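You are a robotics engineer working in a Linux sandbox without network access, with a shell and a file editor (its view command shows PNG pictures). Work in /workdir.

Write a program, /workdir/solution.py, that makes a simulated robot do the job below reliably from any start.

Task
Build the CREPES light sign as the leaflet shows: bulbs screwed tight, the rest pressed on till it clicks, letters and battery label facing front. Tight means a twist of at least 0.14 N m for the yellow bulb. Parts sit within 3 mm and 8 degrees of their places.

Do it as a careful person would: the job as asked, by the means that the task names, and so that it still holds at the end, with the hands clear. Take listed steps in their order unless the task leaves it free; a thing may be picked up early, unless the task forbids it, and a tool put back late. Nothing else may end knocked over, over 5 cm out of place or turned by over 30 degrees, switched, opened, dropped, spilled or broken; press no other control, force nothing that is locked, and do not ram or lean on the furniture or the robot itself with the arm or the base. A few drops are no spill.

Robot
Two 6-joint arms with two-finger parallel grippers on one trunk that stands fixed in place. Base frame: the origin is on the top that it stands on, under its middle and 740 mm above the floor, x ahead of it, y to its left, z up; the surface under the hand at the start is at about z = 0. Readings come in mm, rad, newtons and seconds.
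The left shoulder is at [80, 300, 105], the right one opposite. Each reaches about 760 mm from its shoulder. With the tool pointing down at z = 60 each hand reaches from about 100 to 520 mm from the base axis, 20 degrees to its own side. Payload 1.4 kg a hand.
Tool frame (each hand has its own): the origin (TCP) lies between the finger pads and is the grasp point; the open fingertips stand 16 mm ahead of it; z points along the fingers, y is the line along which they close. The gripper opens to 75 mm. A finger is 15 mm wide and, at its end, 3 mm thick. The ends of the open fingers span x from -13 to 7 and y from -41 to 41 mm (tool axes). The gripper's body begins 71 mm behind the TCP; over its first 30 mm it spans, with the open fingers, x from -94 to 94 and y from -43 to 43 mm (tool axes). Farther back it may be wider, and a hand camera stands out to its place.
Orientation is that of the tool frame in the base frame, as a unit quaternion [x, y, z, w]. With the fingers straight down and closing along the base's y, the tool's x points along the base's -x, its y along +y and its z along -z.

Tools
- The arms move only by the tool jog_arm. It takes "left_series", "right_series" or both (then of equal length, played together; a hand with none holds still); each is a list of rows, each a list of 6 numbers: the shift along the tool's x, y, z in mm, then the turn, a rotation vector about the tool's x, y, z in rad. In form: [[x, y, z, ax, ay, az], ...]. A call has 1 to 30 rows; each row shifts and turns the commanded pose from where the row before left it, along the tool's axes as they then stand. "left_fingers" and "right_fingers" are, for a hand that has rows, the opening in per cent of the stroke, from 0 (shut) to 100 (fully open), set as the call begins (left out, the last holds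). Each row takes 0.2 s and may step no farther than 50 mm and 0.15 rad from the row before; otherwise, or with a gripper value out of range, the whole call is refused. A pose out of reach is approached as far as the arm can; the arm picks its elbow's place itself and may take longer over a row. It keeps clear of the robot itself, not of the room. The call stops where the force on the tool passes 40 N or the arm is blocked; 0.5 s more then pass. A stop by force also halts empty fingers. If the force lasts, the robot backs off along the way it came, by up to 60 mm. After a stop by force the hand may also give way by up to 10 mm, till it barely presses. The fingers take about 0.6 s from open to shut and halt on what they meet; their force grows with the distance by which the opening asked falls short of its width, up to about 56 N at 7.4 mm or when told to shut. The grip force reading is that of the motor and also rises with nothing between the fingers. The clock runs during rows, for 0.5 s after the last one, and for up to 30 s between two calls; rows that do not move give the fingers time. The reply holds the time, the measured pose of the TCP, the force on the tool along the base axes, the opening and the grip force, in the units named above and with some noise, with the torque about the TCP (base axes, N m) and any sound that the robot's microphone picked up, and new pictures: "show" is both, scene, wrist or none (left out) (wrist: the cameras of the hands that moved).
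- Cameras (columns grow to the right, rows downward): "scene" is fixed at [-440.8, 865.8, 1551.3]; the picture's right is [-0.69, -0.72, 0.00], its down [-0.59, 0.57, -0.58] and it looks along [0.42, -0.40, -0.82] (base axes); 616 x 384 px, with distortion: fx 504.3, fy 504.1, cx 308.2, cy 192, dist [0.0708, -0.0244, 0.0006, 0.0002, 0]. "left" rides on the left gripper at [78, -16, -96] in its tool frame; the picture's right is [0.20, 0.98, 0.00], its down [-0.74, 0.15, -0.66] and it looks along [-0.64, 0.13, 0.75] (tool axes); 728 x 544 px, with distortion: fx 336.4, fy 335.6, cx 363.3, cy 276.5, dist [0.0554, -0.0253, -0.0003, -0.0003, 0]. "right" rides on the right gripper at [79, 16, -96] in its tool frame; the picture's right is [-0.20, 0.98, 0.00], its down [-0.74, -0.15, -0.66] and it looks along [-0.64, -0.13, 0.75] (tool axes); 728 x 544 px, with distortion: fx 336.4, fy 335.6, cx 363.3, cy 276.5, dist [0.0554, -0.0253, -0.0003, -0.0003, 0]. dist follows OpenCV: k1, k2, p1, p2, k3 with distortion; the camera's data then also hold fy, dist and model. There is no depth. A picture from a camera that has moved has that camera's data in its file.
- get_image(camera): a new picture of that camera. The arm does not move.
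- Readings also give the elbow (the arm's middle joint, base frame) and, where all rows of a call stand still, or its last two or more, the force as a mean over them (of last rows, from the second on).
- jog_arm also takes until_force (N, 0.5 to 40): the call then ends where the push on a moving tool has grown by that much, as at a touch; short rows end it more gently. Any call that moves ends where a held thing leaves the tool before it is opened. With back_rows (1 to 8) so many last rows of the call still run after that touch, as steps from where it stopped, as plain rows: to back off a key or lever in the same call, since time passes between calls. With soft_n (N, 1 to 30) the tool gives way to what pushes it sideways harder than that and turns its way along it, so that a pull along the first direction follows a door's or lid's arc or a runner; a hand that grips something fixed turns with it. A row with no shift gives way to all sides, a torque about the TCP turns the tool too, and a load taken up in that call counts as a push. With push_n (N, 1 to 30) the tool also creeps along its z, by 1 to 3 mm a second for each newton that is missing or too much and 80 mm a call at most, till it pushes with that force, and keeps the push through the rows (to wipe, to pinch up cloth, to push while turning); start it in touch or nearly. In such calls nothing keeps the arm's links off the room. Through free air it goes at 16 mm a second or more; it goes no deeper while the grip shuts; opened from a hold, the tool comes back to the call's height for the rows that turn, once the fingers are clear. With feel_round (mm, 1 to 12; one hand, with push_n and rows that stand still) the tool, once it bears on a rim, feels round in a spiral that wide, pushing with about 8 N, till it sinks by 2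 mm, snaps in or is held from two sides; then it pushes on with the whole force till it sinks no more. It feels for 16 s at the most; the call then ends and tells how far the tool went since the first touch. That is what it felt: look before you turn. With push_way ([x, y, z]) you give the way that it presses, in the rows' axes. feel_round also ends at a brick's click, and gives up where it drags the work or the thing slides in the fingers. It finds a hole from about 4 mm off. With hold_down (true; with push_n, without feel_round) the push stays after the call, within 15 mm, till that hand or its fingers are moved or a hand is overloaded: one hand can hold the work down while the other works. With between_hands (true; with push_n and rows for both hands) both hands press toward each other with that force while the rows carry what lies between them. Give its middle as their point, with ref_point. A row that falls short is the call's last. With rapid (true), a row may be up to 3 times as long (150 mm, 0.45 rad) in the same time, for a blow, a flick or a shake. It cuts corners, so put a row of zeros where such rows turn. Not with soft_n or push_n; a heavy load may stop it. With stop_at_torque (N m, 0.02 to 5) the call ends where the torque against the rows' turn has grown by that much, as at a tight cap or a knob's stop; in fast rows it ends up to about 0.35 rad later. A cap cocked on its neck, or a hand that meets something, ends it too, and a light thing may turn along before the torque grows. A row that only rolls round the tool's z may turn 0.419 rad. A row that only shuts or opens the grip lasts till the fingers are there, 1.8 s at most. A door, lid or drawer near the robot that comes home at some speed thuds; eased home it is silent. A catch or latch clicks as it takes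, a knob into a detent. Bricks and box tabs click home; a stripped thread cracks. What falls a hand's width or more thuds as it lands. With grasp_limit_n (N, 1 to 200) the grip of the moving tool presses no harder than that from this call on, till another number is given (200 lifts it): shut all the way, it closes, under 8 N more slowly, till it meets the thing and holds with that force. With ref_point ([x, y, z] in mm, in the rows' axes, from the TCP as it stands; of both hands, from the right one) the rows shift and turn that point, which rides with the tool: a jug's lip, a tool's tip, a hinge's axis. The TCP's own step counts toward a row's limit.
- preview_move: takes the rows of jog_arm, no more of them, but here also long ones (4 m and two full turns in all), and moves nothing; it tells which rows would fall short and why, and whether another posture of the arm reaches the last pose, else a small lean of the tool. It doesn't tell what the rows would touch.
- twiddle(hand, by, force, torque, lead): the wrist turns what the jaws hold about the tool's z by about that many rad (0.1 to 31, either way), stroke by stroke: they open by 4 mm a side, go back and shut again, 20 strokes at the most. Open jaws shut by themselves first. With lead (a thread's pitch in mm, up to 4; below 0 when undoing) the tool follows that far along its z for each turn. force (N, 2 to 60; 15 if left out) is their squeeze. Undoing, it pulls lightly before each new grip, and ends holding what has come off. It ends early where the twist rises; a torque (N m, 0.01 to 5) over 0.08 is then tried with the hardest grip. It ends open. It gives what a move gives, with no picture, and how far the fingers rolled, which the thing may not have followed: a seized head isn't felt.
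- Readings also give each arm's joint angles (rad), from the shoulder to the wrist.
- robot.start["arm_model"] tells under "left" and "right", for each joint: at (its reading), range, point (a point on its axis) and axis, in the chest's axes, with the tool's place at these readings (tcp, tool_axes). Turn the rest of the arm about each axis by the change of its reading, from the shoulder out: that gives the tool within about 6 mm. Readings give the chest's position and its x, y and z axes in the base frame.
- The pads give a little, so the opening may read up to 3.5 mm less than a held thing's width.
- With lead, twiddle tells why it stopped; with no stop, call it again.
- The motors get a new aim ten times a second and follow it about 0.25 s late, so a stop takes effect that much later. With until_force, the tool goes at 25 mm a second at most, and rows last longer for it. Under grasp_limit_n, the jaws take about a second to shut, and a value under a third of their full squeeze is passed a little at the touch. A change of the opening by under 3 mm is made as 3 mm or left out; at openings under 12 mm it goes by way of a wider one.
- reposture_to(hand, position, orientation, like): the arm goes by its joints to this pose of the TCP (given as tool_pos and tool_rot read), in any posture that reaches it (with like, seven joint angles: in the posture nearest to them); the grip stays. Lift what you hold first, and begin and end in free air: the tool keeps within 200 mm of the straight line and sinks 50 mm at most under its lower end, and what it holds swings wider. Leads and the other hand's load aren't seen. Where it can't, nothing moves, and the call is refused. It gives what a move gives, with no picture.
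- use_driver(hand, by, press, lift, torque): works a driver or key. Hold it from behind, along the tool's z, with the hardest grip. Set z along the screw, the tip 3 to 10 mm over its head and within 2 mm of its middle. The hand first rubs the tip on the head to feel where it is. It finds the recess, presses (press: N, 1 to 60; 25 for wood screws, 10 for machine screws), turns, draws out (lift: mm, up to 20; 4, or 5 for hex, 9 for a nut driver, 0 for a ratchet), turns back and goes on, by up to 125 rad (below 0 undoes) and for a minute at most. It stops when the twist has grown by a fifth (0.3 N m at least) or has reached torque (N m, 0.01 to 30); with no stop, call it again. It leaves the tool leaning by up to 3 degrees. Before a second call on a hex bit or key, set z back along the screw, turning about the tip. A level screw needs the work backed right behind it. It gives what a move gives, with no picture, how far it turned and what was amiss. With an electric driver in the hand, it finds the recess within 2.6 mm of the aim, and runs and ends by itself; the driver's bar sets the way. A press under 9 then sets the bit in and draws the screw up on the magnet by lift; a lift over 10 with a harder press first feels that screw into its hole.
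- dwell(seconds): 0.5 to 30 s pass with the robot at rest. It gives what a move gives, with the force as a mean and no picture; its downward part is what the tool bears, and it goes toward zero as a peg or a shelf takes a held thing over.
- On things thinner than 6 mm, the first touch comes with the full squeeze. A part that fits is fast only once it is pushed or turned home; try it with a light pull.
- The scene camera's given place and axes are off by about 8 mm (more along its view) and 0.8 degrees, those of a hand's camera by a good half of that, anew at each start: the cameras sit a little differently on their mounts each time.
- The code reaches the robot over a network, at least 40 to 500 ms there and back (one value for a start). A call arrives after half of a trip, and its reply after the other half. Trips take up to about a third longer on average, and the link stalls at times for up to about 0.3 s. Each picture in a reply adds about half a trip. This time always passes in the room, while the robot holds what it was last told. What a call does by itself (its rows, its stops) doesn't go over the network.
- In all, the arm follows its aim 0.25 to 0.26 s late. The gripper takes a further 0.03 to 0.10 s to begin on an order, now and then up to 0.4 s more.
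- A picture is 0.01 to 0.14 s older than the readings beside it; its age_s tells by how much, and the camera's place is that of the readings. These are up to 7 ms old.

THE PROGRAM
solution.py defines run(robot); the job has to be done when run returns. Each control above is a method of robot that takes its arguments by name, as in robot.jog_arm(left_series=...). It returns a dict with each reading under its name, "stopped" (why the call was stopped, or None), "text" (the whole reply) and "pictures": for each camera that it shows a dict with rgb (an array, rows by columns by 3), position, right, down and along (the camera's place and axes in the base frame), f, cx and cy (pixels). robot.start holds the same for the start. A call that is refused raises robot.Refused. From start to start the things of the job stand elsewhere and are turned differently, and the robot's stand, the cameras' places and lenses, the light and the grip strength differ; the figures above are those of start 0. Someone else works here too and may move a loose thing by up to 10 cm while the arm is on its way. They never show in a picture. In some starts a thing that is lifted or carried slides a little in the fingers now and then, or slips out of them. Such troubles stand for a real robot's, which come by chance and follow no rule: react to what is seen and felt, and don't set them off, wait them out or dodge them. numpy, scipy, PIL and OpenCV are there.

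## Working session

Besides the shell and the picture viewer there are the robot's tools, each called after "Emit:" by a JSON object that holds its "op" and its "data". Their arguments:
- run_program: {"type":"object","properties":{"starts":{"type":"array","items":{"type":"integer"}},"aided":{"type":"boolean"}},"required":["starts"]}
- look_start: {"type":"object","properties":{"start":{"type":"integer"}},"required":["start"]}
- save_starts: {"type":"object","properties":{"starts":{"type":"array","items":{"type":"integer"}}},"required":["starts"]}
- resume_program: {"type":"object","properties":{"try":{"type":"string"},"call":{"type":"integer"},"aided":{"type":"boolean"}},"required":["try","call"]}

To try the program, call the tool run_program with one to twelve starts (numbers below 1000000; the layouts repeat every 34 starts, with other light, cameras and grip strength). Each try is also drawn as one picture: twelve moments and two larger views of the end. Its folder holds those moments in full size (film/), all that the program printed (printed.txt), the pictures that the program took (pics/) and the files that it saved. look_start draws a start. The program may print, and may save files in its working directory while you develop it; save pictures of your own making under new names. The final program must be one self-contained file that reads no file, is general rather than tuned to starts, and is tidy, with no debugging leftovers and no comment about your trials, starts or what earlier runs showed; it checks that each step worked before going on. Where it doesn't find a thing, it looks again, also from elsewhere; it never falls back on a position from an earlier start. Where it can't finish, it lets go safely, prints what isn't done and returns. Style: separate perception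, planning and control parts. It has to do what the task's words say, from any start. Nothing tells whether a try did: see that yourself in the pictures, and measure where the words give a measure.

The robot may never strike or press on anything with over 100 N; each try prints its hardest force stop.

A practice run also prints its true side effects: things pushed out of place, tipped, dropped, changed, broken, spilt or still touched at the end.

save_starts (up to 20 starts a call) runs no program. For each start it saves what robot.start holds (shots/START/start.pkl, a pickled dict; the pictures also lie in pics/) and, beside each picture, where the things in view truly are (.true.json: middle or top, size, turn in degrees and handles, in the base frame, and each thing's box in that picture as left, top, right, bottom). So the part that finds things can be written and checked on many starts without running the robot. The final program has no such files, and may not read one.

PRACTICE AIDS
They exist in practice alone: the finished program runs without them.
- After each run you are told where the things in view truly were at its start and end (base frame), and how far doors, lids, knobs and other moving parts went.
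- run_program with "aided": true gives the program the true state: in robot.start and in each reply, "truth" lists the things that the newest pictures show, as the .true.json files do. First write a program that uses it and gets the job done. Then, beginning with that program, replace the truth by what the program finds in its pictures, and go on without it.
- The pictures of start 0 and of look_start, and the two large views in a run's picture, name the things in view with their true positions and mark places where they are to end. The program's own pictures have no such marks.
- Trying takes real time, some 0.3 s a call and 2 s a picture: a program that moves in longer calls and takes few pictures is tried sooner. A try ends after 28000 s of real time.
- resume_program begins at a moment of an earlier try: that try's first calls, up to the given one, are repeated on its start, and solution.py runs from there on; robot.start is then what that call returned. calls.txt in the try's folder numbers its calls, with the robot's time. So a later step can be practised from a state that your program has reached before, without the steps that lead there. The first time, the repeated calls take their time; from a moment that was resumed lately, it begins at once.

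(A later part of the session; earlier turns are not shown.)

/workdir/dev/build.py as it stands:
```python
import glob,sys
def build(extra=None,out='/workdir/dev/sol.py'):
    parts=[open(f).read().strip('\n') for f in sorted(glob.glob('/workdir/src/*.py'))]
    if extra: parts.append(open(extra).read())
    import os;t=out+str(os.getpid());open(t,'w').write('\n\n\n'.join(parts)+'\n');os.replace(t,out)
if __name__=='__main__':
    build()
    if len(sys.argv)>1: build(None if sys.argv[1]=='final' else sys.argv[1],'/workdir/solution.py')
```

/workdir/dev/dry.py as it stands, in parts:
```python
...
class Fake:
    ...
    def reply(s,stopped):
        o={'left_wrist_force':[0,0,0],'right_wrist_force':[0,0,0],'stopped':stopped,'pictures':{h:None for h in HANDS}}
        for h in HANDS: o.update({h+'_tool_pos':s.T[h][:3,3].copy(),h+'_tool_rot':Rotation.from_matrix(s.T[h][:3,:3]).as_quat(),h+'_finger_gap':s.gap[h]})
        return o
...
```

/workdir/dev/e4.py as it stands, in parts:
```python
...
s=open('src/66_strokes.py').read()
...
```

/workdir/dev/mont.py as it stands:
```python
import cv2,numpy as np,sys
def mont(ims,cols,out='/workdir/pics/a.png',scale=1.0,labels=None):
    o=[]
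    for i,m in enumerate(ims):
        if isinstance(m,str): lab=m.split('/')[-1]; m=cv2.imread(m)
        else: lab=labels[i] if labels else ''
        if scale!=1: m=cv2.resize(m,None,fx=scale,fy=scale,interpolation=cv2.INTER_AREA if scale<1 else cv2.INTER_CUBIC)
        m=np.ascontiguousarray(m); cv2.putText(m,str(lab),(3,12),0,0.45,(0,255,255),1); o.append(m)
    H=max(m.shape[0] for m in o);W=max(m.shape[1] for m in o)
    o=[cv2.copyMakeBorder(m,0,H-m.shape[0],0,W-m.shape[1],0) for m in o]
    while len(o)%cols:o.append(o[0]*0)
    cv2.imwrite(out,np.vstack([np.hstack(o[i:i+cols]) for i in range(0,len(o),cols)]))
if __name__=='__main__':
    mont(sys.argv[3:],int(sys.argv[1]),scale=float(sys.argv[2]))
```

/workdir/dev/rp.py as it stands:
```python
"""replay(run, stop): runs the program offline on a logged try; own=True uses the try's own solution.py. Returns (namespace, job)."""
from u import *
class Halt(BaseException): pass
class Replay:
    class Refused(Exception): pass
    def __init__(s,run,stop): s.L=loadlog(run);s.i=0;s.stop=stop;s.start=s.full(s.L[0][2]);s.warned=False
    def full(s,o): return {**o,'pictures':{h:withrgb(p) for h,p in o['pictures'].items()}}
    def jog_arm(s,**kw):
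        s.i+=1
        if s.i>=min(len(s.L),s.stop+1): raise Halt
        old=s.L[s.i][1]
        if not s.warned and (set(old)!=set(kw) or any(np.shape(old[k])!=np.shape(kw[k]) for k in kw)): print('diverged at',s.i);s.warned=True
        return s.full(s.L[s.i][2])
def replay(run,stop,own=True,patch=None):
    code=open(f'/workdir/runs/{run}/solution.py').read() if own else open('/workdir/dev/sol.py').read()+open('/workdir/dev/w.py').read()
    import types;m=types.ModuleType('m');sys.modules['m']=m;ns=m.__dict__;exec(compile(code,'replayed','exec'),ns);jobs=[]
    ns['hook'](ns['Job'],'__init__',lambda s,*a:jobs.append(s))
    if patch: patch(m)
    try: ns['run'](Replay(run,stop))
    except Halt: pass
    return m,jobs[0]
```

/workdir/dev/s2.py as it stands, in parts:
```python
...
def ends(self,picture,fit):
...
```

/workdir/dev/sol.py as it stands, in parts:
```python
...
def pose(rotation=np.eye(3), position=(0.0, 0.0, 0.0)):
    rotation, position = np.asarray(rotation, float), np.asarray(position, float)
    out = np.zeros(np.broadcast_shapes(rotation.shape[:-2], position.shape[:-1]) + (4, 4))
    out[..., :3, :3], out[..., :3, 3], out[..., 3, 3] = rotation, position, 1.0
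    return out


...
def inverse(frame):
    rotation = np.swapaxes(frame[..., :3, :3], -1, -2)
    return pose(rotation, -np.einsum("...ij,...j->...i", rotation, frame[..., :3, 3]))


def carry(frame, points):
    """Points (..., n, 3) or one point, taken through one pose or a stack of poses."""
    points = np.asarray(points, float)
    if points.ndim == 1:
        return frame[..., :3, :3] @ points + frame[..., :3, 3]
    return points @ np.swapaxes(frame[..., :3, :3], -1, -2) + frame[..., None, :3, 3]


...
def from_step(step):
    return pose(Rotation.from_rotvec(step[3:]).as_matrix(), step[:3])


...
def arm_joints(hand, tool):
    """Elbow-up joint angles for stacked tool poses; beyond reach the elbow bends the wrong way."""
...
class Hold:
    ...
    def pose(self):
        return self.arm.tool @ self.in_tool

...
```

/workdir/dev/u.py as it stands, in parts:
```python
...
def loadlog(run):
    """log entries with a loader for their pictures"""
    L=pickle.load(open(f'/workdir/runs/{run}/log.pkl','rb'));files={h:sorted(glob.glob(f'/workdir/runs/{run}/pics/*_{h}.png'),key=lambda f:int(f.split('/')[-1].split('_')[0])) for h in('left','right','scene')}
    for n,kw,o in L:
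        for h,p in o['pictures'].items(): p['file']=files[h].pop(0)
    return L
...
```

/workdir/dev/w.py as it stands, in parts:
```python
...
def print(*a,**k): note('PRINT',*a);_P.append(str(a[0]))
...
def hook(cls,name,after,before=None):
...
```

```bash
cd /workdir; cat src/42*.py src/40*.py; cat dev/w.py; cat dev/ds.py
```

```text
# ----------------------------------------------------------------------------------------------
# Perception: searching a picture for things
# ----------------------------------------------------------------------------------------------


def patches(mask):
    """The pixels of each connected patch of a mask that is more than a speck."""
    _, labels, stats, _ = cv2.connectedComponentsWithStats(cv2.morphologyEx(np.uint8(mask), cv2.MORPH_OPEN, disc(1)))
    return [np.argwhere(labels == label)[:, ::-1] for label in 1 + np.flatnonzero(stats[1:, cv2.CC_STAT_AREA] >= 40)]


def laid_flat(picture, pixels, height):
    """The middle and the area (mm2) of some pixels, as thrown on a level plane."""
    eye, some = picture.camera[:3, 3], pixels[::1 + len(pixels) // 400]
    rays = picture.rays(some) @ picture.camera[:3, :3].T
    depths = (height - eye[2]) / np.minimum(rays[:, 2], -1e-3)
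    areas = depths ** 3 / (picture.focal.prod() * (eye[2] - height))
    return np.average(eye + rays * depths[:, None], 0, areas), areas.mean() * len(pixels)


@dataclass
class Match:
    """A pose and the area (mm2) that speaks for it; that as a share of the thing; how much of its place shows."""
    pose: np.ndarray
    gain: float
    agreement: float
    shown: float


class Overhead:
    """A part of a picture laid flat on a level plane, where drawings of things are slid over it."""

    def __init__(self, picture, colour, taken, centre, half, cell):
        self.eye, self.colour, self.centre, self.cell = picture.camera[:3, 3], colour, centre, cell
        span = cell * np.arange(-int(half / cell), int(half / cell) + 1)
        pixels = picture.pixels_of(centre + np.stack(np.meshgrid(span, span, [0.0], indexing="ij"), -1)[:, :, 0])
        cells = np.clip(pixels, 0, picture.size - 1).astype(int)
        shown = picture.shows(pixels) & (taken[cells[..., 1], cells[..., 0]] == 0)
        self.layers = np.float32(np.stack([shown * picture.look_of(colour, pixels),
                                           shown * picture.look_of(BLACK, pixels), shown], -1))

    def draw(self, skin, materials, frame):
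        """The materials that the camera would see, and the cell of the drawing's corner from the centre."""
        points = carry(frame, skin) - self.eye
        flat = self.eye[:2] + points[:, :2] * (self.centre[2] - self.eye[2]) / points[:, 2:] - self.centre[:2]
        cells = np.round(flat / self.cell).astype(int)
        corner = cells.min(0) - 3
        drawing = np.zeros(np.minimum(cells.max(0) - corner + 4, len(self.layers)), np.uint8)
        order = np.argsort(-np.sum(points ** 2, 1))
        drawing[tuple(np.minimum(cells - corner, np.array(drawing.shape) - 1)[order].T)] = materials[order]
        return drawing, corner

    def match(self, skin, materials, frame):
        """The best shift of a thing that is posed over the origin."""
        frame = shift(*self.centre[:2], 0) @ frame
        drawing, corner = self.draw(skin, materials, frame)
        own, dark, body = np.float32(drawing == self.colour), np.float32(drawing == BLACK), np.uint8(drawing > 0)
        ring = cv2.dilate(body, disc(3)) - cv2.dilate(body, disc(1))
        gains = cv2.matchTemplate(self.layers, np.dstack([2 * own - dark - ring, 2 * dark, -own - dark]), cv2.TM_CCORR)
        row, col = np.unravel_index(gains.argmax(), gains.shape)
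        shown = self.layers[row:row + len(own), col:col + own.shape[1], 2]
        place = cv2.fillConvexPoly(ring, cv2.convexHull(cv2.findNonZero(body)), 1) > 0
        moved = (np.array([row, col]) - len(self.layers) // 2 - corner) * self.cell
        return Match(shift(*moved, 0) @ frame, gains[row, col] * self.cell ** 2,
                     gains[row, col] / max(np.sum(shown * (own + dark)), 1.0), shown[place].mean())

    def best(self, model, skin, rest, yaws):
        """The best match of a model in one rest; only the upper faces of pale things show their colour."""
        materials = model.material_at(skin)
        if self.colour == PALE:
            points = carry(rest, skin)
            inner = model.material_at(carry(inverse(rest), points + 2.5 * unit(points * [1, 1, 0]))) != NOTHING
            materials = np.where(inner & (points[:, 2] > points[:, 2].max() - 2.5), PALE, STEEL)
        return max((self.match(skin, materials, on_table(0, 0, yaw) @ rest) for yaw in yaws), key=lambda match: match.gain)
# ----------------------------------------------------------------------------------------------
# Perception: pictures and fitting models to them
# ----------------------------------------------------------------------------------------------


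def ramp(values, low, high):
    return np.clip((values - low) / (high - low), 0.0, 1.0)


def disc(radius):
    return np.uint8(np.hypot(*np.mgrid[-radius:radius + 1, -radius:radius + 1]) <= radius + 0.4)


def commonest(values):
    counts, borders = np.histogram(values, 60)
    peak = np.argmax(ndimage.uniform_filter1d(counts, 5))
    return (borders[peak] + borders[peak + 1]) / 2


class Picture:
    """One camera picture with its lens and, for each material, how much each pixel looks like it."""

    def __init__(self, shot):
        axes = np.array([shot["right"], shot["down"], shot["along"]], float).T
        self.given = pose(Rotation.from_matrix(axes).as_matrix(), shot["position"])
        self.camera = self.given
        self.focal = np.array([shot["f"], shot.get("fy", shot["f"])], float)
        self.centre = np.array([shot["cx"], shot["cy"]], float) - 0.5
        self.lens = np.array(shot.get("dist", np.zeros(5)), float)
        self.rgb = cv2.GaussianBlur(np.asarray(shot["rgb"], np.float32), (0, 0), 0.7)
        self.size = np.array(self.rgb.shape[1::-1])
        self.hidden = np.zeros(self.rgb.shape[:2], np.uint8)
        self.looks = self._classify()

    def _classify(self):
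        red, green, blue = cv2.split(cv2.GaussianBlur(self.rgb, (0, 0), 0.6) + 4.0)
        bright = np.maximum(np.maximum(red, green), blue)
        looks = np.zeros((TABLE + 1,) + red.shape, np.float32)
        looks[NOTHING] = 1.0
        looks[BLUE] = ramp((blue - red) / (blue + red + 30.0), 0.04, 0.16)
        looks[RED] = np.maximum(ramp(red / green, 1.45, 2.1), ramp(red - green, 24.0, 42.0))
        looks[RED] *= ramp((green - blue) / np.maximum(red - green, 1.0), 0.55, 0.38)
        redness = np.maximum(np.log(red / green) - 0.11, 0.01)
        looks[RED] *= ramp(redness / cv2.dilate(redness, disc(3)), 0.28, 0.48)
        looks[YELLOW] = ramp(green / blue, 1.6, 2.3) * ramp(red / green, 1.55, 1.42)
        looks[BRASS] = ramp(blue / red, 1.3, 0.9)
        looks[STEEL] = (1 - looks[[BLUE, RED, YELLOW]].max(0)) * ramp(bright, 14.0, 28.0)
        cool, warm = (cv2.GaussianBlur(np.log(channel / green), (0, 0), 1.0) for channel in (blue, red))
        beige = (cool > -0.42) & (cool < -0.19) & (warm > 0.0) & (warm < 0.22) & (green > 60.0)
        usual = [commonest(tint[beige]) for tint in (cool, warm)] if beige.sum() > 500 else [-0.27, 0.11]
        cool, warm, light = cool - usual[0], warm - usual[1], green / (np.median(green[beige]) if beige.any() else 140.0)
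        plain = np.float32((np.abs(cool) < 0.09) & (np.abs(warm) < 0.07) & (light > 0.5))
        sheen = np.maximum(cv2.blur(cool * plain, (71, 71)) / (cv2.blur(plain, (71, 71)) + 0.02), 0.0)
        looks[PALE] = ramp(np.abs(warm + 0.01), 0.10, 0.07) * ramp(light, 0.35, 0.5)
        looks[PALE] *= ramp(cool - sheen, 0.025, 0.06) * ramp(cool, 0.36, 0.28)
        looks[BLACK] = ramp(bright, 105.0, 65.0) * ramp(blue - red, 45.0, 25.0) * (1 - looks[RED])
        looks[BLACK] *= 0.52 + 0.48 * ramp(cool, 0.04, 0.12) * ramp(cool, 0.65, 0.45)
        looks[GREEN] = ramp(warm, -0.22, -0.34) * ramp(green / blue, 1.0, 1.1) * ramp(green - red, 3.0, 9.0)
        looks[PALE] = np.maximum(looks[PALE], looks[GREEN])
        looks[TABLE] = ramp(np.abs(warm), 0.07, 0.05) * ramp(cool, 0.05, 0.035) * ramp(cool, -0.16, -0.12)
        looks[TABLE] *= ramp(light, 0.48, 0.58)
        nearby = (cv2.blur(green * looks[TABLE], (91, 91)) + 0.02 * green / light) / (cv2.blur(looks[TABLE], (91, 91)) + 0.02)
        light_strip = cv2.morphologyEx(ramp(looks[RED], 0.1, 0.5), cv2.MORPH_CLOSE, disc(8)) * ramp(red / nearby, 1.25, 1.35)
        looks[RED] = np.maximum(looks[RED], light_strip)
        return np.uint8(255 * looks)

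    def look_of(self, materials, pixels):
        """How much (0 to 1) each pixel looks like the material given for it."""
        cells = np.clip(np.round(pixels), 0, self.size - 1).astype(int)
        return self.looks[materials, cells[..., 1], cells[..., 0]] / 255.0

    def project(self, points):
        """Pixels of points given in the camera's axes."""
        flat = points[..., :2] / np.maximum(points[..., 2:], 1e-3)
        square = np.minimum(np.sum(flat ** 2, -1, keepdims=True), 2.5)
        k1, k2, p1, p2, k3 = self.lens
        x, y = flat[..., :1], flat[..., 1:]
        skew = np.concatenate([2 * p1 * x * y + p2 * (square + 2 * x * x),
                               2 * p2 * x * y + p1 * (square + 2 * y * y)], -1)
        skew = np.clip(skew, -0.01, 0.01)
        return (flat * (1 + square * (k1 + square * (k2 + square * k3))) + skew) * self.focal + self.centre

    def rays(self, pixels):
        """Directions, in the camera's axes, of pixels."""
        matrix = np.array([[self.focal[0], 0, self.centre[0]], [0, self.focal[1], self.centre[1]], [0, 0, 1]])
        flat = cv2.undistortPoints(np.asarray(pixels, float).reshape(-1, 1, 2), matrix, self.lens)[:, 0]
        return np.c_[flat, np.ones(len(flat))]

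    def pixels_of(self, points):
        """Pixels of points given in the room."""
        return self.project(carry(inverse(self.camera), points))

    def colours(self, pixels):
        pixels = np.asarray(pixels, np.float32)
        return cv2.remap(self.rgb, pixels[..., 0], pixels[..., 1], cv2.INTER_LINEAR, borderMode=cv2.BORDER_REPLICATE)

    def shows(self, pixels, border=3):
        """Which pixels lie in the picture and are not covered by the hand."""
        within = np.all((pixels > border) & (pixels < self.size - 1 - border), -1)
        cells = np.clip(pixels, 0, self.size - 1).astype(int)
        return within & (self.hidden[cells[..., 1], cells[..., 0]] == 0)

    def cover(self, points, grow, mask=None):
        """Marks the hull of points (camera axes) as hiding what lies behind it."""
        points = points[points[:, 2] > 8.0]
        if len(points) > 2:
            hull = cv2.convexHull(np.int32(np.clip(self.project(points), -4000, 4000)))
            mask = self.hidden if mask is None else mask
            cv2.fillConvexPoly(mask, hull, 1)
            cv2.polylines(mask, [hull], True, 1, 2 * grow + 1)


class Contour:
    """The edges of a model that a camera sees, with the material on each side of them."""

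    def __init__(self, model, seen_from, picture, blockers=()):
        eye = inverse(seen_from)[:3, 3]
        view = unit(model.points - eye)
        a, b = np.sum(model.first * view, 1), np.sum(model.second * view, 1)
        rim = a * b < 0
        crease = (np.maximum(a, b) < -0.12) & model.sharp
        mirroring = (model.material == BLUE) & (np.where(rim, np.minimum(a, b), np.maximum(a, b)) > -0.25)
        keep = np.flatnonzero((rim | crease) & ~mirroring)
        view, rim, first, second = view[keep], rim[keep, None], model.first[keep], model.second[keep]
        outward = unit(np.where(rim, np.abs(b[keep, None]) * first + np.abs(a[keep, None]) * second, first + second))
        points = model.points[keep] + model.radius[keep] * outward
        across = np.where(rim, outward, unit(np.cross(view, np.cross(first, second))))
        near_first = (a < b)[keep, None]
        near, far = np.where(near_first, first, second), np.where(near_first, second, first)
        lifted = points + np.where(rim, 1.4 * near - model.sharp[keep, None] * far, near + far)
        seen = carry(seen_from, points)
        visible = (seen[:, 2] > 20.0) & picture.shows(picture.project(seen), -25)
        visible[visible] = model.first_hit(lifted[visible], -view[visible]) == NOTHING
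        for blocker, frame in blockers:
            into = inverse(frame) @ seen_from
            visible[visible] = blocker.first_hit(carry(into, lifted[visible]),
                                                 -view[visible] @ into[:3, :3].T) == NOTHING
        self.index = keep[visible]
        self.points, self.across, self.rim = points[visible], across[visible], rim[visible, 0]
        self.inner = model.material[self.index]
        behind = model.first_hit(self.points + 1.6 * self.across, view[visible])
        self.outer = np.where(self.rim, behind, self.inner)

    def in_picture(self, seen_from, picture):
        """Camera points, pixels and unit normals in the picture."""
        seen = carry(seen_from, self.points)
        across = self.across @ seen_from[:3, :3].T
        pixels = picture.project(seen)
        along = unit(picture.project(seen + 0.2 * np.cross(across, unit(seen))) - pixels)
        normals = along[:, ::-1] * [1, -1]
        sign = np.sign(np.sum(normals * (picture.project(seen + 0.2 * across) - pixels), 1))
        return seen, pixels, normals * sign[:, None]

    def match(self, picture, pixels, normals, reach):
        """How far along its normal each edge is found (pixels), and how well it shows (0 to 1)."""
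        steps = np.arange(-np.ceil(2 * reach) - 3, np.ceil(2 * reach) + 4)
        line = pixels[:, None] + steps[None, :, None] * normals[:, None]
        beside = normals[:, None, ::-1] * [1.2, -1.2]
        colour = sum(picture.colours(line + k * beside) for k in (-1, 0, 1)) / 3
        rows = np.arange(len(pixels))
        slope = np.linalg.norm(colour[:, 4:-2] - colour[:, 2:-4], axis=2)
        level = (colour[:, 5:-1] + colour[:, 1:-5]).sum(2) / 6 + 25.0
        inner, outer = (np.where(side == PALE, STEEL, side) for side in (self.inner, self.outer))
        own, other = picture.look_of(inner[:, None], line), picture.look_of(outer[:, None], line)
        own = np.maximum(own, (inner == BLACK)[:, None] * 0.7 * picture.look_of(PALE, line))
        within = np.maximum(own[:, 1:-5], (inner == YELLOW)[:, None] * own[:, np.maximum(np.arange(-2, len(steps) - 8), 0)])
        plain = (inner == outer) | (inner == STEEL)
        beyond = np.where((self.outer == NOTHING)[:, None], 1 - 0.85 * own, other)
        fitting = within * np.where(plain[:, None], np.maximum(other, 0.5), beyond)[:, 5:-1]
        contrast = np.maximum(slope - 2.0, 0.0) / level
        strength = contrast / (contrast + 0.08) * fitting * picture.shows(line[:, 3:-3])
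        peak = np.zeros(slope.shape, bool)
        peak[:, 1:-1] = (slope[:, 1:-1] >= slope[:, :-2]) & (slope[:, 1:-1] > slope[:, 2:])
        steps = steps[3:-3]
        best = np.argmax(strength * peak * np.exp(-0.5 * (steps / (1.2 * reach)) ** 2), 1).clip(1, len(steps) - 2)
        before, at, after = (slope[rows, best + k] for k in (-1, 0, 1))
        fine = np.clip(0.5 * (after - before) / np.maximum(2 * at - before - after, 1e-6), -0.5, 0.5)
        return steps[best] + fine, (strength * peak)[rows, best] * picture.shows(pixels)


def edge_jacobian(points, seen, normals, rotation, picture):
    """Pixels that each edge moves along its normal for a small step of the model in its own axes."""
    scaled = normals * picture.focal / seen[:, 2:]
    pull = np.c_[scaled, -np.sum(scaled * seen[:, :2], 1) / seen[:, 2]] @ rotation
    return np.c_[pull, np.cross(points, pull)]


@dataclass
class Fit:
    """A model's pose in the camera's axes, what the picture tells of it, and its edges: share met, met, in view."""
    seen_from: np.ndarray
    information: np.ndarray
    support: float
    count: int
    shown: int


def fit_model(model, picture, guess, spread, reaches, blockers=(), start=None):
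    """Moves a model till its edges lie on those of the picture; spread is the guess's covariance."""
    current, firmness = guess if start is None else start, np.linalg.inv(spread)
    for reach in reaches:
        contour = Contour(model, current, picture, blockers)
        if len(contour.points) < 8:
            return Fit(current, np.zeros((6, 6)), 0.0, 0, 0)
        trust = np.where(contour.inner != contour.outer, 1.0, 0.4 if reach < 5 else 0.1)
        trust = np.where(contour.inner == PALE, 1.0, trust * np.where(contour.rim, 1.0, 0.5))
        for _ in range(2):
            _, pixels, normals = contour.in_picture(current, picture)
            offsets, strength = contour.match(picture, pixels, normals, reach)
            found = pixels + offsets[:, None] * normals
            scale = max(0.35 * reach, 0.5)
            for _ in range(3):
                seen = carry(current, contour.points)
                miss = np.sum((found - picture.project(seen)) * normals, 1)
                weight = trust * strength / (1 + (miss / scale) ** 2) / (2.0 * scale) ** 2
                jacobian = edge_jacobian(contour.points, seen, normals, current[:3, :3], picture)
                information = jacobian.T @ (weight[:, None] * jacobian)
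                pull = jacobian.T @ (weight * miss) - firmness @ to_step(inverse(guess) @ current)
                current = current @ from_step(np.linalg.solve(information + firmness, pull))
    usable = picture.shows(pixels) * trust
    met = usable * ramp(strength, 0.1, 0.35) * (np.abs(miss) < 1.5)
    return Fit(current, information, met.sum() / max(usable.sum(), 1.0), int((met > 0.1).sum()), int((usable > 0).sum()))


def spread_of(shifts, turns, about=(0.0, 0.0, 0.0), axes=np.eye(3)):
    """Covariance of a pose step, from deviations (mm, degrees) along given axes about a point."""
    deviations = np.concatenate([np.broadcast_to(shifts, 3), np.radians(np.broadcast_to(turns, 3))])
    spread = adjoint(pose(axes, about)) * deviations
    return spread @ spread.T


def adjoint(frame):
    """Takes a small step in a frame's own axes to the same step in its parent's."""
    rotation = frame[:3, :3]
    return np.block([[rotation, np.cross(frame[:3, 3], rotation.T).T], [np.zeros((3, 3)), rotation]])
import sys,time,traceback,pickle,re,os,builtins
np.set_printoptions(precision=1,suppress=True,linewidth=200)
_D=np.array([1,1,1,57.3,57.3,57.3]);_N=[];_S={'i':0,'t':0}
def note(*a): _N.append('%d %.0fs '%(_S['i'],_S['t'])+' '.join('%.2f'%x if isinstance(x,float) else str(x) for x in a))
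_P=[];CAP=2300
class Cap(BaseException): pass
def print(*a,**k): note('PRINT',*a);_P.append(str(a[0]))
class Rec:
    def __init__(s,robot): s.r=robot;s.start=robot.start;s.Refused=robot.Refused;s.log=[('start',{},s.slim(robot.start))]
    def slim(s,o): return {**o,'pictures':{h:{k:v for k,v in p.items() if k!='rgb'} for h,p in (o.get('pictures') or {}).items()}}
    def __getattr__(s,name):
        def f(**kw):
            if _S['t']>CAP or len(_P)>24: raise Cap
            o=getattr(s.r,name)(**kw);s.log.append((name,kw,s.slim(o)));_S.update(i=len(s.log)-1,t=o.get('time',0))
            extra=[l for l in o['text'].split('\n') if not re.match(r'(time|left_|right_|chest|\w+ joints allow|stops so far|truth)',l)]
            if extra: note('  REPLY',' | '.join(extra)[:260])
            return o
        return f
def hook(cls,name,after,before=None):
    old=getattr(cls,name)
    def new(self,*a,**k):
        b=before(self,*a,**k) if before else None
        r=old(self,*a,**k)
        try: after(self,r,b,*a,**k)
        except Exception as x: note('hook',name,repr(x))
        return r
    setattr(cls,name,new)
def tru(rig,name,p):
    w={'bulb':'yellow'}.get(name,name if len(name)>1 else 'letter '+name.lower());T=[t for t in rig.reply.get('truth',[]) if w in t['name']]
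    if not T: return ''
    t=min(T,key=lambda t:norm(np.array(t['centre'])-p));return 'TRUE %s yaw %s tilt %s'%(t['centre'],t['yaw'],t['tilt'])
hook(Scout,'look',lambda s,r,b,w,*a:note('look',w.distance,*[(p.arm.hand,p.camera[:3,3].round().tolist()) for p in r]))
hook(Eyes,'search_base',lambda s,f,b,p:f and note('  base',p.arm.hand,f.support,f.count))
hook(Scout,'_study',lambda s,r,b,*a,**k:note('things',*['%s(%d,%d)%.1f%s'%(t.kind.name[:3],*t.middle[:2],t.credit,'' if nearest_rest(t.kind,t.pose)[0] is t.kind.rests[0] else '*') for t in s.room.things if t not in b]),lambda s,*a,**k:list(s.room.things))
hook(Strategist,'to_seat',lambda s,r,b,th,seat:note('PLAN',seat.name,r[0].middle.round(),*['%s/%d>%s%s'%(c.hand[0],57.3*np.arccos(-c.grip.tool[2,2].clip(-1,1)),c.target[:3,3].round(),'u' if c.target[2,2]>.9 else 'l') for c in r[1]],'cpu %.1f'%(time.process_time()-b)),lambda *a:time.process_time())
hook(Strategist,'aside',lambda s,c,b,t,p:note('ASIDE',t.kind.name,t.middle.round(),c and '%s>%s'%(c.hand[0],c.target[:3,3].round())))
hook(Strategist,'drag',lambda s,d,b,t,*a:note('DRAG',t.kind.name,t.middle.round(),*a,d and '%s %s %d'%(d.hand,d.pull.round(),57.3*np.arccos(-d.tool[2,2])),'cpu %.1f'%(time.process_time()-b)),lambda *a:time.process_time())
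hook(Eyes,'find_nearby',lambda s,r,b,p,k,g,*a:note('  sight',k.name,r[0].support,r[0].count,to_step(inverse(g)@p.camera@r[0].seen_from)*_D))
hook(Eyes,'find_held',lambda s,r,b,p,k,g,*a:note('  held','SLID' if r[1] else '',to_step(r[0]@inverse(g))*_D,'gap',p.gap,len(_S['fits']),*['%.2f/%d'%(f.support,f.count) for F in [_S.pop('fits')] for f in (F[0],max(F[-4:],key=lambda f:f.support))]))
hook(Eyes,'measure_held',lambda s,r,b,*a:_S.setdefault('fits',[]).append(r))
hook(Eyes,'read_label',lambda s,r,b,p,f:note('  label',None if r is None else (r[2,2].round(),(r[:3,1]@f[:3,1]).round())))
hook(Mover,'take',lambda s,r,b,t,tr:note('  took',s.hold.arm.gap,to_step(s.hold.in_tool@tr.grip.tool)*_D,'F',s.hold.arm.value('wrist_force')))
hook(Mover,'put_down',lambda s,r,b,t:note('  put'))
hook(Mover,'drag',lambda s,r,b,t,d:note('  dragged to',t.middle.round()))
def _loc(s,r,b,p,seat):
    h=s.mover.hold
    e=to_step(inverse(r@pose(turn(2,heading(inverse(r)@h.pose)*h.thing.kind.round)))@h.pose)*_D if h else ''
    note('  seat',e,'%.2f/%d'%(_S['m'].support,_S['m'].count),'moved',(inverse(b)@r)[:3,3],tru(s.rig,h.thing.kind.name,r[:3,3]) if h else '')
hook(Eyes,'measure',lambda s,r,*a,**k:_S.update(m=r));hook(Eyes,'measure_base',lambda s,r,*a,**k:_S.update(m=r));hook(Fitter,'locate',_loc,lambda s,p,seat:s.rig.calibration.base@seat.frame)
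hook(Fitter,'align',lambda s,r,*a:_S.update(goal=r,mover=s.mover))
hook(Calibration,'release_base',lambda *a:note('BASE RELEASED'))
def _err(): h=_S['mover'].hold;return to_step(inverse(_S['goal'])@h.pose)*_D,h.arm.value('wrist_force')
hook(Descent,'sink',lambda s,r,b,t:note('  sink',*_err()))
hook(Descent,'bear',lambda s,r,b,t,p,f:note('  bear',f,*_err()))
hook(Screwer,'inspect',lambda s,r,b,a,t:note('  bulb left',r[1],'%.2f/%d'%(_S['m'].support,_S['m'].count),tru(s.rig,'bulb',t.middle)))
hook(Screwer,'turn',lambda s,r,b,a,st,p,sq,tw,**k:note('  turn',sq,len(st),'%.0f deg'%(57.3*r[0]),r[1],_S.get('tq')))
def _jog(s,r,b,ends,gap=None,look=False,**o):
    if 'stop_at_torque' in o: _S['tq']='tq %s F %s gf %s'%(s.value('torque'),s.value('wrist_force'),s.value('finger_force'))
    elif norm(s.value('wrist_force'))>14 and not sys._getframe(2).f_code.co_name=='bear': note('  FORCE',s.value('wrist_force'),sys._getframe(2).f_code.co_name)
hook(Arm,'jog',_jog);hook(Arm,'resume',lambda *a:note('  RESUME'))
hook(Job,'fill',lambda s,r,b,seat:note('DONE' if seat not in s.open_seats() else 'FAILED',seat.name))
_run=run
def run(robot):
    robot=Rec(robot);t0=time.time();note(os.getcwd())
    try:
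        if 'variant' in globals(): variant(robot)
        _run(robot)
    except Cap: note('CAP');_P.append('CAP')
    except Exception: note(traceback.format_exc());builtins.print(traceback.format_exc()[-500:])
    finally:
        note('real',time.time()-t0,'cpu',time.process_time());builtins.print(_N[-1],len(_P),'prints, last:',_P[-1:])
        if type(robot.r).__name__!="Replay": pickle.dump(robot.log,open('log.pkl','wb'));open('notes.txt','w').write('\n'.join(_N)+'\n')
"""ds.py runs..: dataset of locate/held/sight calls -> /workdir/runs/RUN/ds.pkl"""
from rp import *
def patch(m):
    def common(s,p):
        job=J[0];C=job.rig.calibration;h=job.mover.hold;R=job.rig.robot.r;pic=R.L[R.i][2]['pictures'][p.arm.hand]
        return dict(i=m._S['i'],pic=pic,hand=p.arm.hand,joints=p.joints,gap=p.gap,mount=p.arm.mount,tool=p.tool,values=C.values.copy(),spread=C.spread.copy(),truth=s.rig.reply.get('truth'),
          other=s.rig.arms[OTHER[p.arm.hand]].joints,things=[(t.kind.name,t.pose.copy(),t.seat is not None) for t in job.room.things],
          hold=h and (h.thing.kind.name,h.in_tool.copy(),h.gripped.copy()))
    m.hook(m.Job,'__init__',lambda s,*a:J.insert(0,s))
    m.hook(m.Fitter,'locate',lambda s,r,b,p,seat:out.append({**b,'what':'locate','seat':s.room.seats.index(seat),'result':r,'support':m._S['m'].support}),lambda s,p,seat:common(s,p))
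    m.hook(m.Eyes,'find_held',lambda s,r,b,*a:out.append({**b,'what':'held','result':r}),lambda s,p,*a:common(s,p))
    m.hook(m.Eyes,'find_nearby',lambda s,r,b,p,k,g,*a:out.append({**b,'what':'sight','kind':k.name,'guess':g,'result':r[1],'support':r[0].support}),lambda s,p,*a:common(s,p))
for run in sys.argv[1:]:
    out=[];J=[];m,job=replay(run,9999,patch=patch)
    pickle.dump(out,open(f'/workdir/runs/{run}/ds.pkl','wb'))
```

```bash
cd /workdir; grep -n "PRINT\|RELEASED" runs/014_start16/notes.txt runs/014_start10/notes.txt | cut -c1-170; awk '$1>=334 && $1<=372' runs/014_start16/notes.txt | cut -c1-200; cat dev/lb.py; cat dev/rp.py; cat dev/sh2.py
```

```text
runs/014_start16/notes.txt:155:230 651s PRINT battery: the battery does not lie as was thought
runs/014_start16/notes.txt:158:234 661s PRINT battery: the battery was not gripped
runs/014_start16/notes.txt:161:235 668s PRINT battery: the battery is not where it was
runs/014_start16/notes.txt:242:336 966s PRINT letter 2 (R): the base is not where it was
runs/014_start16/notes.txt:255:352 1016s PRINT letter 2 (R): the base is not where it was
runs/014_start16/notes.txt:268:370 1068s BASE RELEASED
runs/014_start16/notes.txt:369:480 1365s PRINT The sign is built.
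runs/014_start10/notes.txt:163:235 723s PRINT letter 1 (C): a move was cut short: it fell short
runs/014_start10/notes.txt:166:237 730s PRINT letter 1 (C): a move was cut short: it fell short
runs/014_start10/notes.txt:272:355 1036s PRINT letter 5 (E): the base is not where it was
runs/014_start10/notes.txt:321:405 1176s PRINT The sign is built.
335 960s   took 45.10 [ 1.3  0.  -1.   0.   0.1 -0. ] F [-0.7, 0.5, -0.7]
336 966s   held  [ 0.8  0.1  0.   0.8 -0.3 -0.1] gap 45.10 0.61/171 0.61/171 0.61/172 0.61/171 0.61/171 0.61/171 0.61/171
336 966s PRINT letter 2 (R): the base is not where it was
338 976s look 380.00 ('right', [350.0, -19.0, 398.0])
339 979s look 380.00 ('right', [305.0, -169.0, 309.0])
340 985s look 380.00 ('right', [221.0, -111.0, 327.0])
341 988s look 380.00 ('right', [337.0, -17.0, 468.0])
342 992s look 380.00 ('right', [425.0, -301.0, 381.0])
343 993s   held  [ 1.   0.1 -0.2  0.7 -0.4  0. ] gap 45.10 0.76/227
344 997s   held  [ 1.   0.1 -0.   0.6 -0.3 -0.1] gap 45.10 0.76/223
347 1001s   put
347 1001s PLAN letter 2 (R) [521. 381.  44.] l/32>[544.  79.  62.]u cpu 0.7
349 1006s   sight R 0.81 251 [-1.1  1.  -0.4 -0.   0.2  0.2]
351 1009s   took 45.10 [-0.1  0.   0.5  0.  -0.  -0. ] F [-1.5, -1.3, 0.5]
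352 1016s   held  [ 0.6  0.1  0.1  0.1 -0.1 -0.3] gap 45.10 0.63/189 0.63/190 0.63/190 0.63/190 0.63/190 0.63/190 0.63/190
352 1016s PRINT letter 2 (R): the base is not where it was
355 1029s look 380.00 ('right', [349.0, -17.0, 396.0])
356 1031s look 380.00 ('right', [305.0, -166.0, 310.0])
357 1038s look 380.00 ('right', [220.0, -112.0, 324.0])
358 1041s look 380.00 ('right', [337.0, -18.0, 468.0])
359 1044s look 380.00 ('right', [426.0, -301.0, 381.0])
360 1045s   held  [ 0.8  0.1 -0.2  0.1 -0.1 -0.1] gap 45.10 0.76/245
361 1049s   held  [ 0.5  0.1 -0.   0.1  2.5  0. ] gap 45.10 0.64/174 0.64/175 0.64/175 0.64/175 0.64/175 0.64/175 0.64/175
364 1053s   put
364 1053s PLAN letter 2 (R) [502. 300.  44.] l/42>[544.  80.  62.]u cpu 0.7
366 1058s   sight R 0.79 234 [ 0.1  0.1  0.3 -0.  -0.3 -0.3]
369 1062s   took 44.80 [-0.4  0.  -1.6 -0.  -0.2 -0. ] F [-1.8, -0.5, 0.3]
370 1068s   held  [-0.8  0.   1.7  0.5  0.5 -0.1] gap 44.80 0.68/183 0.73/195 0.73/195 0.73/195 0.73/195 0.73/195 0.73/195
370 1068s BASE RELEASED
370 1068s   seat [-0.5 -7.6 44.8 -1.3  0.3 -1. ] 0.85/143 moved [1.4 6.1 6.8] TRUE [521.0, 102.0, 151.0] yaw -100.0 tilt 2
372 1072s   held  [-0.8  0.1  1.8  0.5  0.6 -0.1] gap 44.80 0.63/180 0.71/196 0.71/196 0.71/197 0.71/197 0.71/196 0.71/197
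372 1072s   seat [ 1.9  4.2 23.6  0.8 -0.7 -0.3] 0.79/142 moved [-2.3 -5.1 -0.4] TRUE [530.0, 99.0, 128.0] yaw -99.0 tilt 1
"""lb.py runs..: evaluates Fitter.locate on the datasets"""
from u import *
K=kit()
class FA:
    pass
def setup(r):
    C=Calibration();C.values=r['values'].copy();C.spread=r['spread'].copy();C.sightings=[1]
    rig=Rig.__new__(Rig);rig.calibration=C;rig.arms={}
    for h in HANDS:
        a=FA();a.hand=h;a.joints=r['joints'] if h==r['hand'] else r['other'];a.gap=r['gap'];a.mount=r['mount'];rig.arms[h]=a
    rig.shot=lambda h:withrgb(r['pic']);global E
    if 'E' not in globals(): E=Eyes(rig,K)
    E.rig,E.calibration=rig,C
    p=E.picture(rig.arms[r['hand']])
    others=[(K[n].model,T) for n,T,s in r['things'] if s]
    if r['hold']: others.append((K[r['hold'][0]].model,p.tool@r['hold'][1]))
    return E,p,others
def terr(r,p,base):
    """error of part-to-seat offset, in base axes"""
    if not r['hold'] or not r['truth']: return None
    n=r['hold'][0];w={'bulb':'yellow'}.get(n,n if len(n)>1 else 'letter '+n.lower())
    mid=carry(p.tool@r['hold'][1],K[n].model.middle);T=[t for t in r['truth'] if w in t['name']];B=r['B']
    if not T: return None
    t=min(T,key=lambda t:norm(np.array(t['centre'])-mid))
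    return carry(inverse(base),mid)-carry(inverse(B),np.array(t['centre'],float))
def load(run):
    D=pickle.load(open(f'/workdir/runs/{run}/ds.pkl','rb'));L=pickle.load(open(f'/workdir/runs/{run}/log.pkl','rb'))
    b=[t for n,kw,o in L for t in o.get('truth') or [] if 'base' in t['name']][0]
    for r in D: r['B']=on_table(*b['centre'][:2],np.radians(b['yaw']));r['run']=run
    return D
if __name__=='__main__':
  for run in sys.argv[1:]:
    for r in [r for r in load(run) if r['what']=='locate']:
        E,p,others=setup(r);C=E.calibration
        f=E.measure(p,E.base,C.base,spread_of(1.0,0.2),[14,9,6,3,2,1.5],others)
        fs=[f];into=inverse(p.camera)
        lever=adjoint(inverse(C.base)@p.tool);sp=spread_of(3.0,0.5,seat.frame[:3,3])+lever@C.doubt(p.arm.hand,p.joints)@lever.T
        for x,y in ((0,0),(4,0),(-4,0),(0,4),(0,-4)):
            fs.append(fit_model(E.base,p,into@C.base,sp,[6,3,2,1.5] if x or y else [14,9,6,3,2,1.5],[(m,into@T) for m,T in others],into@C.base@shift(x,y,0)))
        g=max(fs,key=lambda f:f.support)
        e=[terr(r,p,p.camera@x.seen_from) for x in (f,g)]
        print(r['i'],seat.name[:8],' '.join('%.2f'%x.support for x in fs),f.count,e[0] if e[0] is None else e[0].round(1),(inverse(f.seen_from@seat.frame)@g.seen_from@seat.frame)[:3,3].round(1))
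"""replay(run, stop): runs the program offline on a logged try; own=True uses the try's own solution.py. Returns (namespace, job)."""
from u import *
class Halt(BaseException): pass
class Replay:
    class Refused(Exception): pass
    def __init__(s,run,stop): s.L=loadlog(run);s.i=0;s.stop=stop;s.start=s.full(s.L[0][2]);s.warned=False
    def full(s,o): return {**o,'pictures':{h:withrgb(p) for h,p in o['pictures'].items()}}
    def jog_arm(s,**kw):
        s.i+=1
        if s.i>=min(len(s.L),s.stop+1): raise Halt
        old=s.L[s.i][1]
        if not s.warned and (set(old)!=set(kw) or any(np.shape(old[k])!=np.shape(kw[k]) for k in kw)): print('diverged at',s.i);s.warned=True
        return s.full(s.L[s.i][2])
def replay(run,stop,own=True,patch=None):
    code=open(f'/workdir/runs/{run}/solution.py').read() if own else open('/workdir/dev/sol.py').read()+open('/workdir/dev/w.py').read()
    import types;m=types.ModuleType('m');sys.modules['m']=m;ns=m.__dict__;exec(compile(code,'replayed','exec'),ns);jobs=[]
    ns['hook'](ns['Job'],'__init__',lambda s,*a:jobs.append(s))
    if patch: patch(m)
    try: ns['run'](Replay(run,stop))
    except Halt: pass
    return m,jobs[0]
"""sh2.py cols scale run:call ..."""
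from u import *
ims=[];C={}
for a in sys.argv[3:]:
    run,i=a.split(':');run=run.replace('_','_start') if 'start' not in run else run
    if run not in C: C[run]={k:p['file'] for k,(n,kw,o) in enumerate(loadlog(run)) for h,p in o['pictures'].items()}
    ims.append(np.uint8(255*(cv2.imread(C[run][int(i)])[:440]/255.)**.8))
mont(ims,int(sys.argv[1]),scale=float(sys.argv[2]),labels=sys.argv[3:])
```

```bash
cd /workdir/dev; cat t14.py; cat > t15.py <<'E'
from u import *
for run,calls in (('014_start16',(336,352,370,409,372,343)),('014_start10',(355,))):
    L=loadlog(run)
    for i in calls:
        n,kw,o=L[i];h='left' if 'left_series' in kw else 'right'
        T=pose(Rotation.from_quat(o[h+'_tool_rot']).as_matrix(),o[h+'_tool_pos'])
        rows=kw[h+'_series'];P=[T]
        for r in rows[::-1]: P.append(P[-1]@inverse(from_step(np.array(r))))
        q=arm_joints(h,np.array(P[::-1]))
        print(run,i,len(rows),'dt',round(o['time']-L[i-1][2]['time'],2),'age',o['pictures'][h].get('age_s') if o['pictures'] else None,'q',np.degrees(q[-1]).round())
        print(np.degrees(np.diff(q,axis=0))[-5:].round(1))
E
python3 t15.py
```

```text
from lh import *
for run,i in [tuple(map(int,a.split(':'))) for a in sys.argv[1:]]:
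    r=[r for r in held('014_start%d'%run) if r['i']==i][0];E,p,others=setup(r);C=E.calibration;h=r['hand'];e=terr(r,p,C.base);best=None
    for dq in np.random.default_rng(0).normal(size=(40,6))*[2,2,2,.02,.02,.02]:
        cam=shift(*(-C.base[:3,:3]@e))@p.camera@from_step(dq)
        f=fit_model(E.base,p,inverse(cam)@C.base,spread_of(6,3,carry(inverse(C.base),cam[:3,3])),[24,14,9,6,3,2,1.5],[(m,inverse(cam)@T) for m,T in others[:-1]]+[(others[-1][0],inverse(p.camera)@others[-1][1])])
        if best is None or f.support*f.count>best.support*best.count: best=f
    t=C.base@inverse(best.seen_from)@inverse(r['mount'])
    print(run,i,'%.2f/%d'%(best.support,best.count),np.degrees(arm_joints(h,t)-arm_joints(h,p.tool)).round(1),(t-p.tool)[:3,3].round())
014_start16 336 23 dt 5.4 age 0.046 q [23. 31. 58. 55. 96.  6.]
[[ 0.6  1.  -0.1 -4.5  6.7  2.6]
 [ 0.6  1.  -0.1 -4.4  6.6  2.6]
 [ 0.4 -6.6 13.8 -9.5  4.3  1.7]
 [-0.  -5.9 11.4 -5.5 -0.  -0. ]
 [ 0.   0.   0.   0.   0.   0. ]]
014_start16 352 26 dt 6.2 age 0.026 q [22. 49. 25. 81. 94.  7.]
[[ 0.   4.1  2.2 -3.3  0.   0. ]
 [ 0.   4.2  1.8 -3.1  0.   0. ]
 [ 0.   4.3  1.6 -3.   0.   0. ]
 [ 0.   1.8  0.5 -1.1  0.   0. ]
 [ 0.   0.   0.   0.   0.   0. ]]
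014_start16 370 23 dt 5.5 age 0.042 q [23. 31. 58. 56. 96.  6.]
[[  0.5   1.9   0.3  -1.4   5.5   5.9]
 [  0.3  -0.1   7.3  -6.9   2.5   2.7]
 [ -0.   -2.   13.5 -11.5  -0.   -0. ]
 [ -0.   -0.8   5.3  -4.5  -0.   -0. ]
 [  0.    0.    0.    0.    0.    0. ]]
014_start16 409 22 dt 5.2 age 0.025 q [ 52.  10. 114.  68. 113.  97.]
[[-0.1  0.   8.8 -4.1  0.  -0. ]
 [-0.1  0.   8.6 -4.   0.  -0.1]
 [-0.1  0.   8.4 -3.9  0.  -0.1]
 [-0.1  0.   3.3 -1.5  0.  -0. ]
 [ 0.   0.   0.   0.   0.   0. ]]
014_start16 372 4 dt 1.6 age 0.029 q [23. 29. 68. 46. 97.  7.]
[[ 0.2  0.2  0.9 -0.7  0.6  0.4]
 [ 0.   0.   0.   0.   0.   0. ]
 [-0.2 -1.   1.8 -1.7 -1.  -0.5]
 [ 0.   0.   0.   0.   0.   0. ]]
014_start16 343 1 dt 1.2 age 0.034 q [-27. -19.  67.  85.  92.   7.]
[[0. 0. 0. 0. 0. 0.]]
014_start10 355 13 dt 3.8 age 0.039 q [45. 43. 28. 76. 91.  1.]
[[  3.6   5.1 -10.1   4.3  -0.8  -2. ]
 [  3.7   5.2 -10.3   4.4  -0.8  -2.1]
 [  3.8   5.1 -10.2   4.3  -0.8  -2.1]
 [  1.6   1.9  -3.8   1.6  -0.3  -0.9]
 [  0.    0.    0.    0.    0.    0. ]]
```

```bash
cd /workdir/dev; timeout 550 python3 t14.py 16:336 16:352 16:370 16:409 10:355; python3 - <<'E'
from u import *
L=loadlog('014_start16')
for i in (335,336,337,351,352,353,370,371,372):
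    n,kw,o=L[i]
    print(i,o['time'],o['left_tool_pos'],o['left_joint angles'],o['left_wrist_force'],o['left_torque'],o['left_elbow'],[ (t['name'],t['centre']) for t in o.get('truth') or [] if 'letter r' in t['name']])
print(L[336][2]['text'][:1500])
E
```

```text
16 336 0.89/171 [ 0.1 -1.2  6.6 -1.8  0.4  0.1] [-11.   6. -27.]
16 352 1.00/12 [ -0.2   7.3 -23.6  12.9  -1.6   0.4] [ 12. -10.  56.]
16 370 0.91/147 [ 0.3 -0.3  1.7 -0.4  0.6  0.2] [-4.  1. -7.]
16 409 0.77/85 [ 4.3 -1.   6.  -1.9  1.3  5.7] [-23.   7. -18.]
10 355 0.79/156 [ 0.4 -4.3 10.4 -4.9  0.7  0.5] [ -7.   4. -12.]
335 960.2 [326.0, 152.4, 77.1] [0.209, 0.173, 0.0, 1.909, 1.152, 0.77, -1.641] [-0.7, 0.5, -0.7] [-0.02, 0.01, -0.01] [124.2, 286.0, 365.0] [('letter r block', [318.0, 151.0, 44.0])]
336 965.6 [529.6, 110.4, 175.6] [0.408, 0.541, 0.0, 1.012, 0.956, 1.674, 0.108] [-2.7, 2.1, -2.0] [0.03, -0.02, -0.02] [203.0, 238.2, 331.0] [('letter r block', [514.0, 105.0, 133.0])]
337 970.4 [257.1, 399.6, 366.2] [-0.471, -0.335, 0.0, 1.175, 1.485, 1.6, 0.127] [-0.1, -0.6, -0.8] [-0.02, 0.03, 0.07] [0.0, 270.0, 354.0] [('letter r block', [256.0, 414.0, 355.0])]
351 1009.4 [486.9, 395.5, 59.8] [-0.143, 0.559, 0.0, 1.367, 0.983, 1.958, 0.792] [-1.5, -1.3, 0.5] [-0.02, 0.02, -0.01] [217.8, 323.0, 328.9] [('letter r block', [490.0, 400.0, 44.0])]
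352 1015.6 [525.3, 114.5, 167.5] [0.391, 0.852, 0.0, 0.443, 1.407, 1.637, 0.12] [2.8, -1.2, 0.0] [0.01, 0.06, -0.02] [262.0, 216.9, 279.0] [('letter r block', [530.0, 98.0, 199.0])]
353 1020.4 [258.4, 403.3, 360.3] [-0.538, -0.377, 0.0, 1.257, 1.419, 1.522, 0.108] [-0.1, 0.3, -2.6] [-0.03, 0.01, -0.06] [-5.9, 261.1, 351.0] [('letter r block', [256.0, 420.0, 310.0])]
370 1068.0 [524.7, 113.5, 171.0] [0.41, 0.545, 0.0, 1.014, 0.981, 1.682, 0.101] [-2.5, 0.5, -1.8] [0.01, 0.02, 0.01] [203.9, 236.9, 331.0] [('letter r block', [521.0, 102.0, 151.0])]
371 1070.1 [530.6, 112.5, 147.8] [0.41, 0.527, 0.0, 1.143, 0.85, 1.695, 0.113] [2.0, 0.1, 0.8] [-0.01, 0.04, 0.0] [200.0, 239.1, 332.9] [('letter r block', [530.0, 100.0, 134.0])]
372 1071.7 [530.1, 112.8, 141.7] [0.408, 0.511, 0.0, 1.196, 0.805, 1.689, 0.115] [2.8, -1.5, 1.4] [0.02, 0.0, 0.0] [196.8, 241.0, 334.9] [('letter r block', [530.0, 99.0, 128.0])]
time: 965.6
left_tool_pos: [529.6, 110.4, 175.6]
left_tool_rot: [0.126, 0.941, -0.031, 0.312]
left_wrist_force: [-2.7, 2.1, -2.0]
left_torque: [0.03, -0.02, -0.02]
left_finger_gap: 45.1
left_finger_force: 40.7
left_joint angles: [0.408, 0.541, 0.0, 1.012, 0.956, 1.674, 0.108]
left_elbow: [203.0, 238.2, 331.0]
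right_tool_pos: [255.0, -414.4, 362.4]
right_tool_rot: [0.152, 0.901, -0.127, 0.386]
right_wrist_force: [-1.0, 0.8, -0.7]
right_torque: [0.02, 0.01, 0.02]
right_finger_gap: 68.1
right_finger_force: 0.0
right_joint angles: [-0.515, -0.356, 0.0, 1.23, 1.433, 1.548, -0.171]
right_elbow: [-2.9, -264.3, 351.9]
left joints allow a turn about the tool's z of: [2.094, -1.92]
chest position: [0.0, -0.1, 105.2]
chest axes: [[1.0, 0.0, 0.0], [0.0, 1.0, 0.0], [0.0, 0.0, 1.0]]
```

```bash
cd /workdir/dev; cat > t16.py <<'E'
from rp import *
def patch(m):
    def after(s,r,b,ends,gap=None,look=False,**o):
        job=J[0];h=job.mover.hold
        dq=np.degrees(s.joints-arm_joints(s.hand,ends[-1]));e=None
        if h and h.arm is s:
            n=h.thing.kind.name;w={'bulb':'yellow'}.get(n,n if len(n)>1 else 'letter '+n.lower())
            mid=carry(h.pose,h.thing.kind.model.middle);T=[t for t in s.rig.reply.get('truth') or [] if w in t['name']]
            if T: e=min((np.array(t['centre'])-mid for t in T),key=norm)
        Q=np.degrees(arm_joints(s.hand,np.array([b]+list(ends))))
        out.append((m._S['i'],sys._getframe(2).f_code.co_name,look,len(ends),dq,e,np.diff(Q,axis=0),Q[-1],r))
    m.hook(m.Job,'__init__',lambda s,*a:J.insert(0,s))
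    m.hook(m.Arm,'jog',after,lambda s,*a,**k:s.aim.copy())
for run in sys.argv[1:]:
    out=[];J=[];m,job=replay(run,9999,patch=patch)
    pickle.dump(out,open(f'/workdir/runs/{run}/jogs.pkl','wb'))
E
(timeout 570 python3 t16.py 014_start16 >/dev/null 2>&1 &  timeout 570 python3 t16.py 014_start10 >/dev/null 2>&1; wait); ls -la ../runs/014_start1[06]/jogs.pkl
```

```text
-rw-r--r-- 1 agent agent 245473 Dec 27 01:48 ../runs/014_start10/jogs.pkl
-rw-r--r-- 1 agent agent 293942 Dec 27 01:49 ../runs/014_start16/jogs.pkl
```

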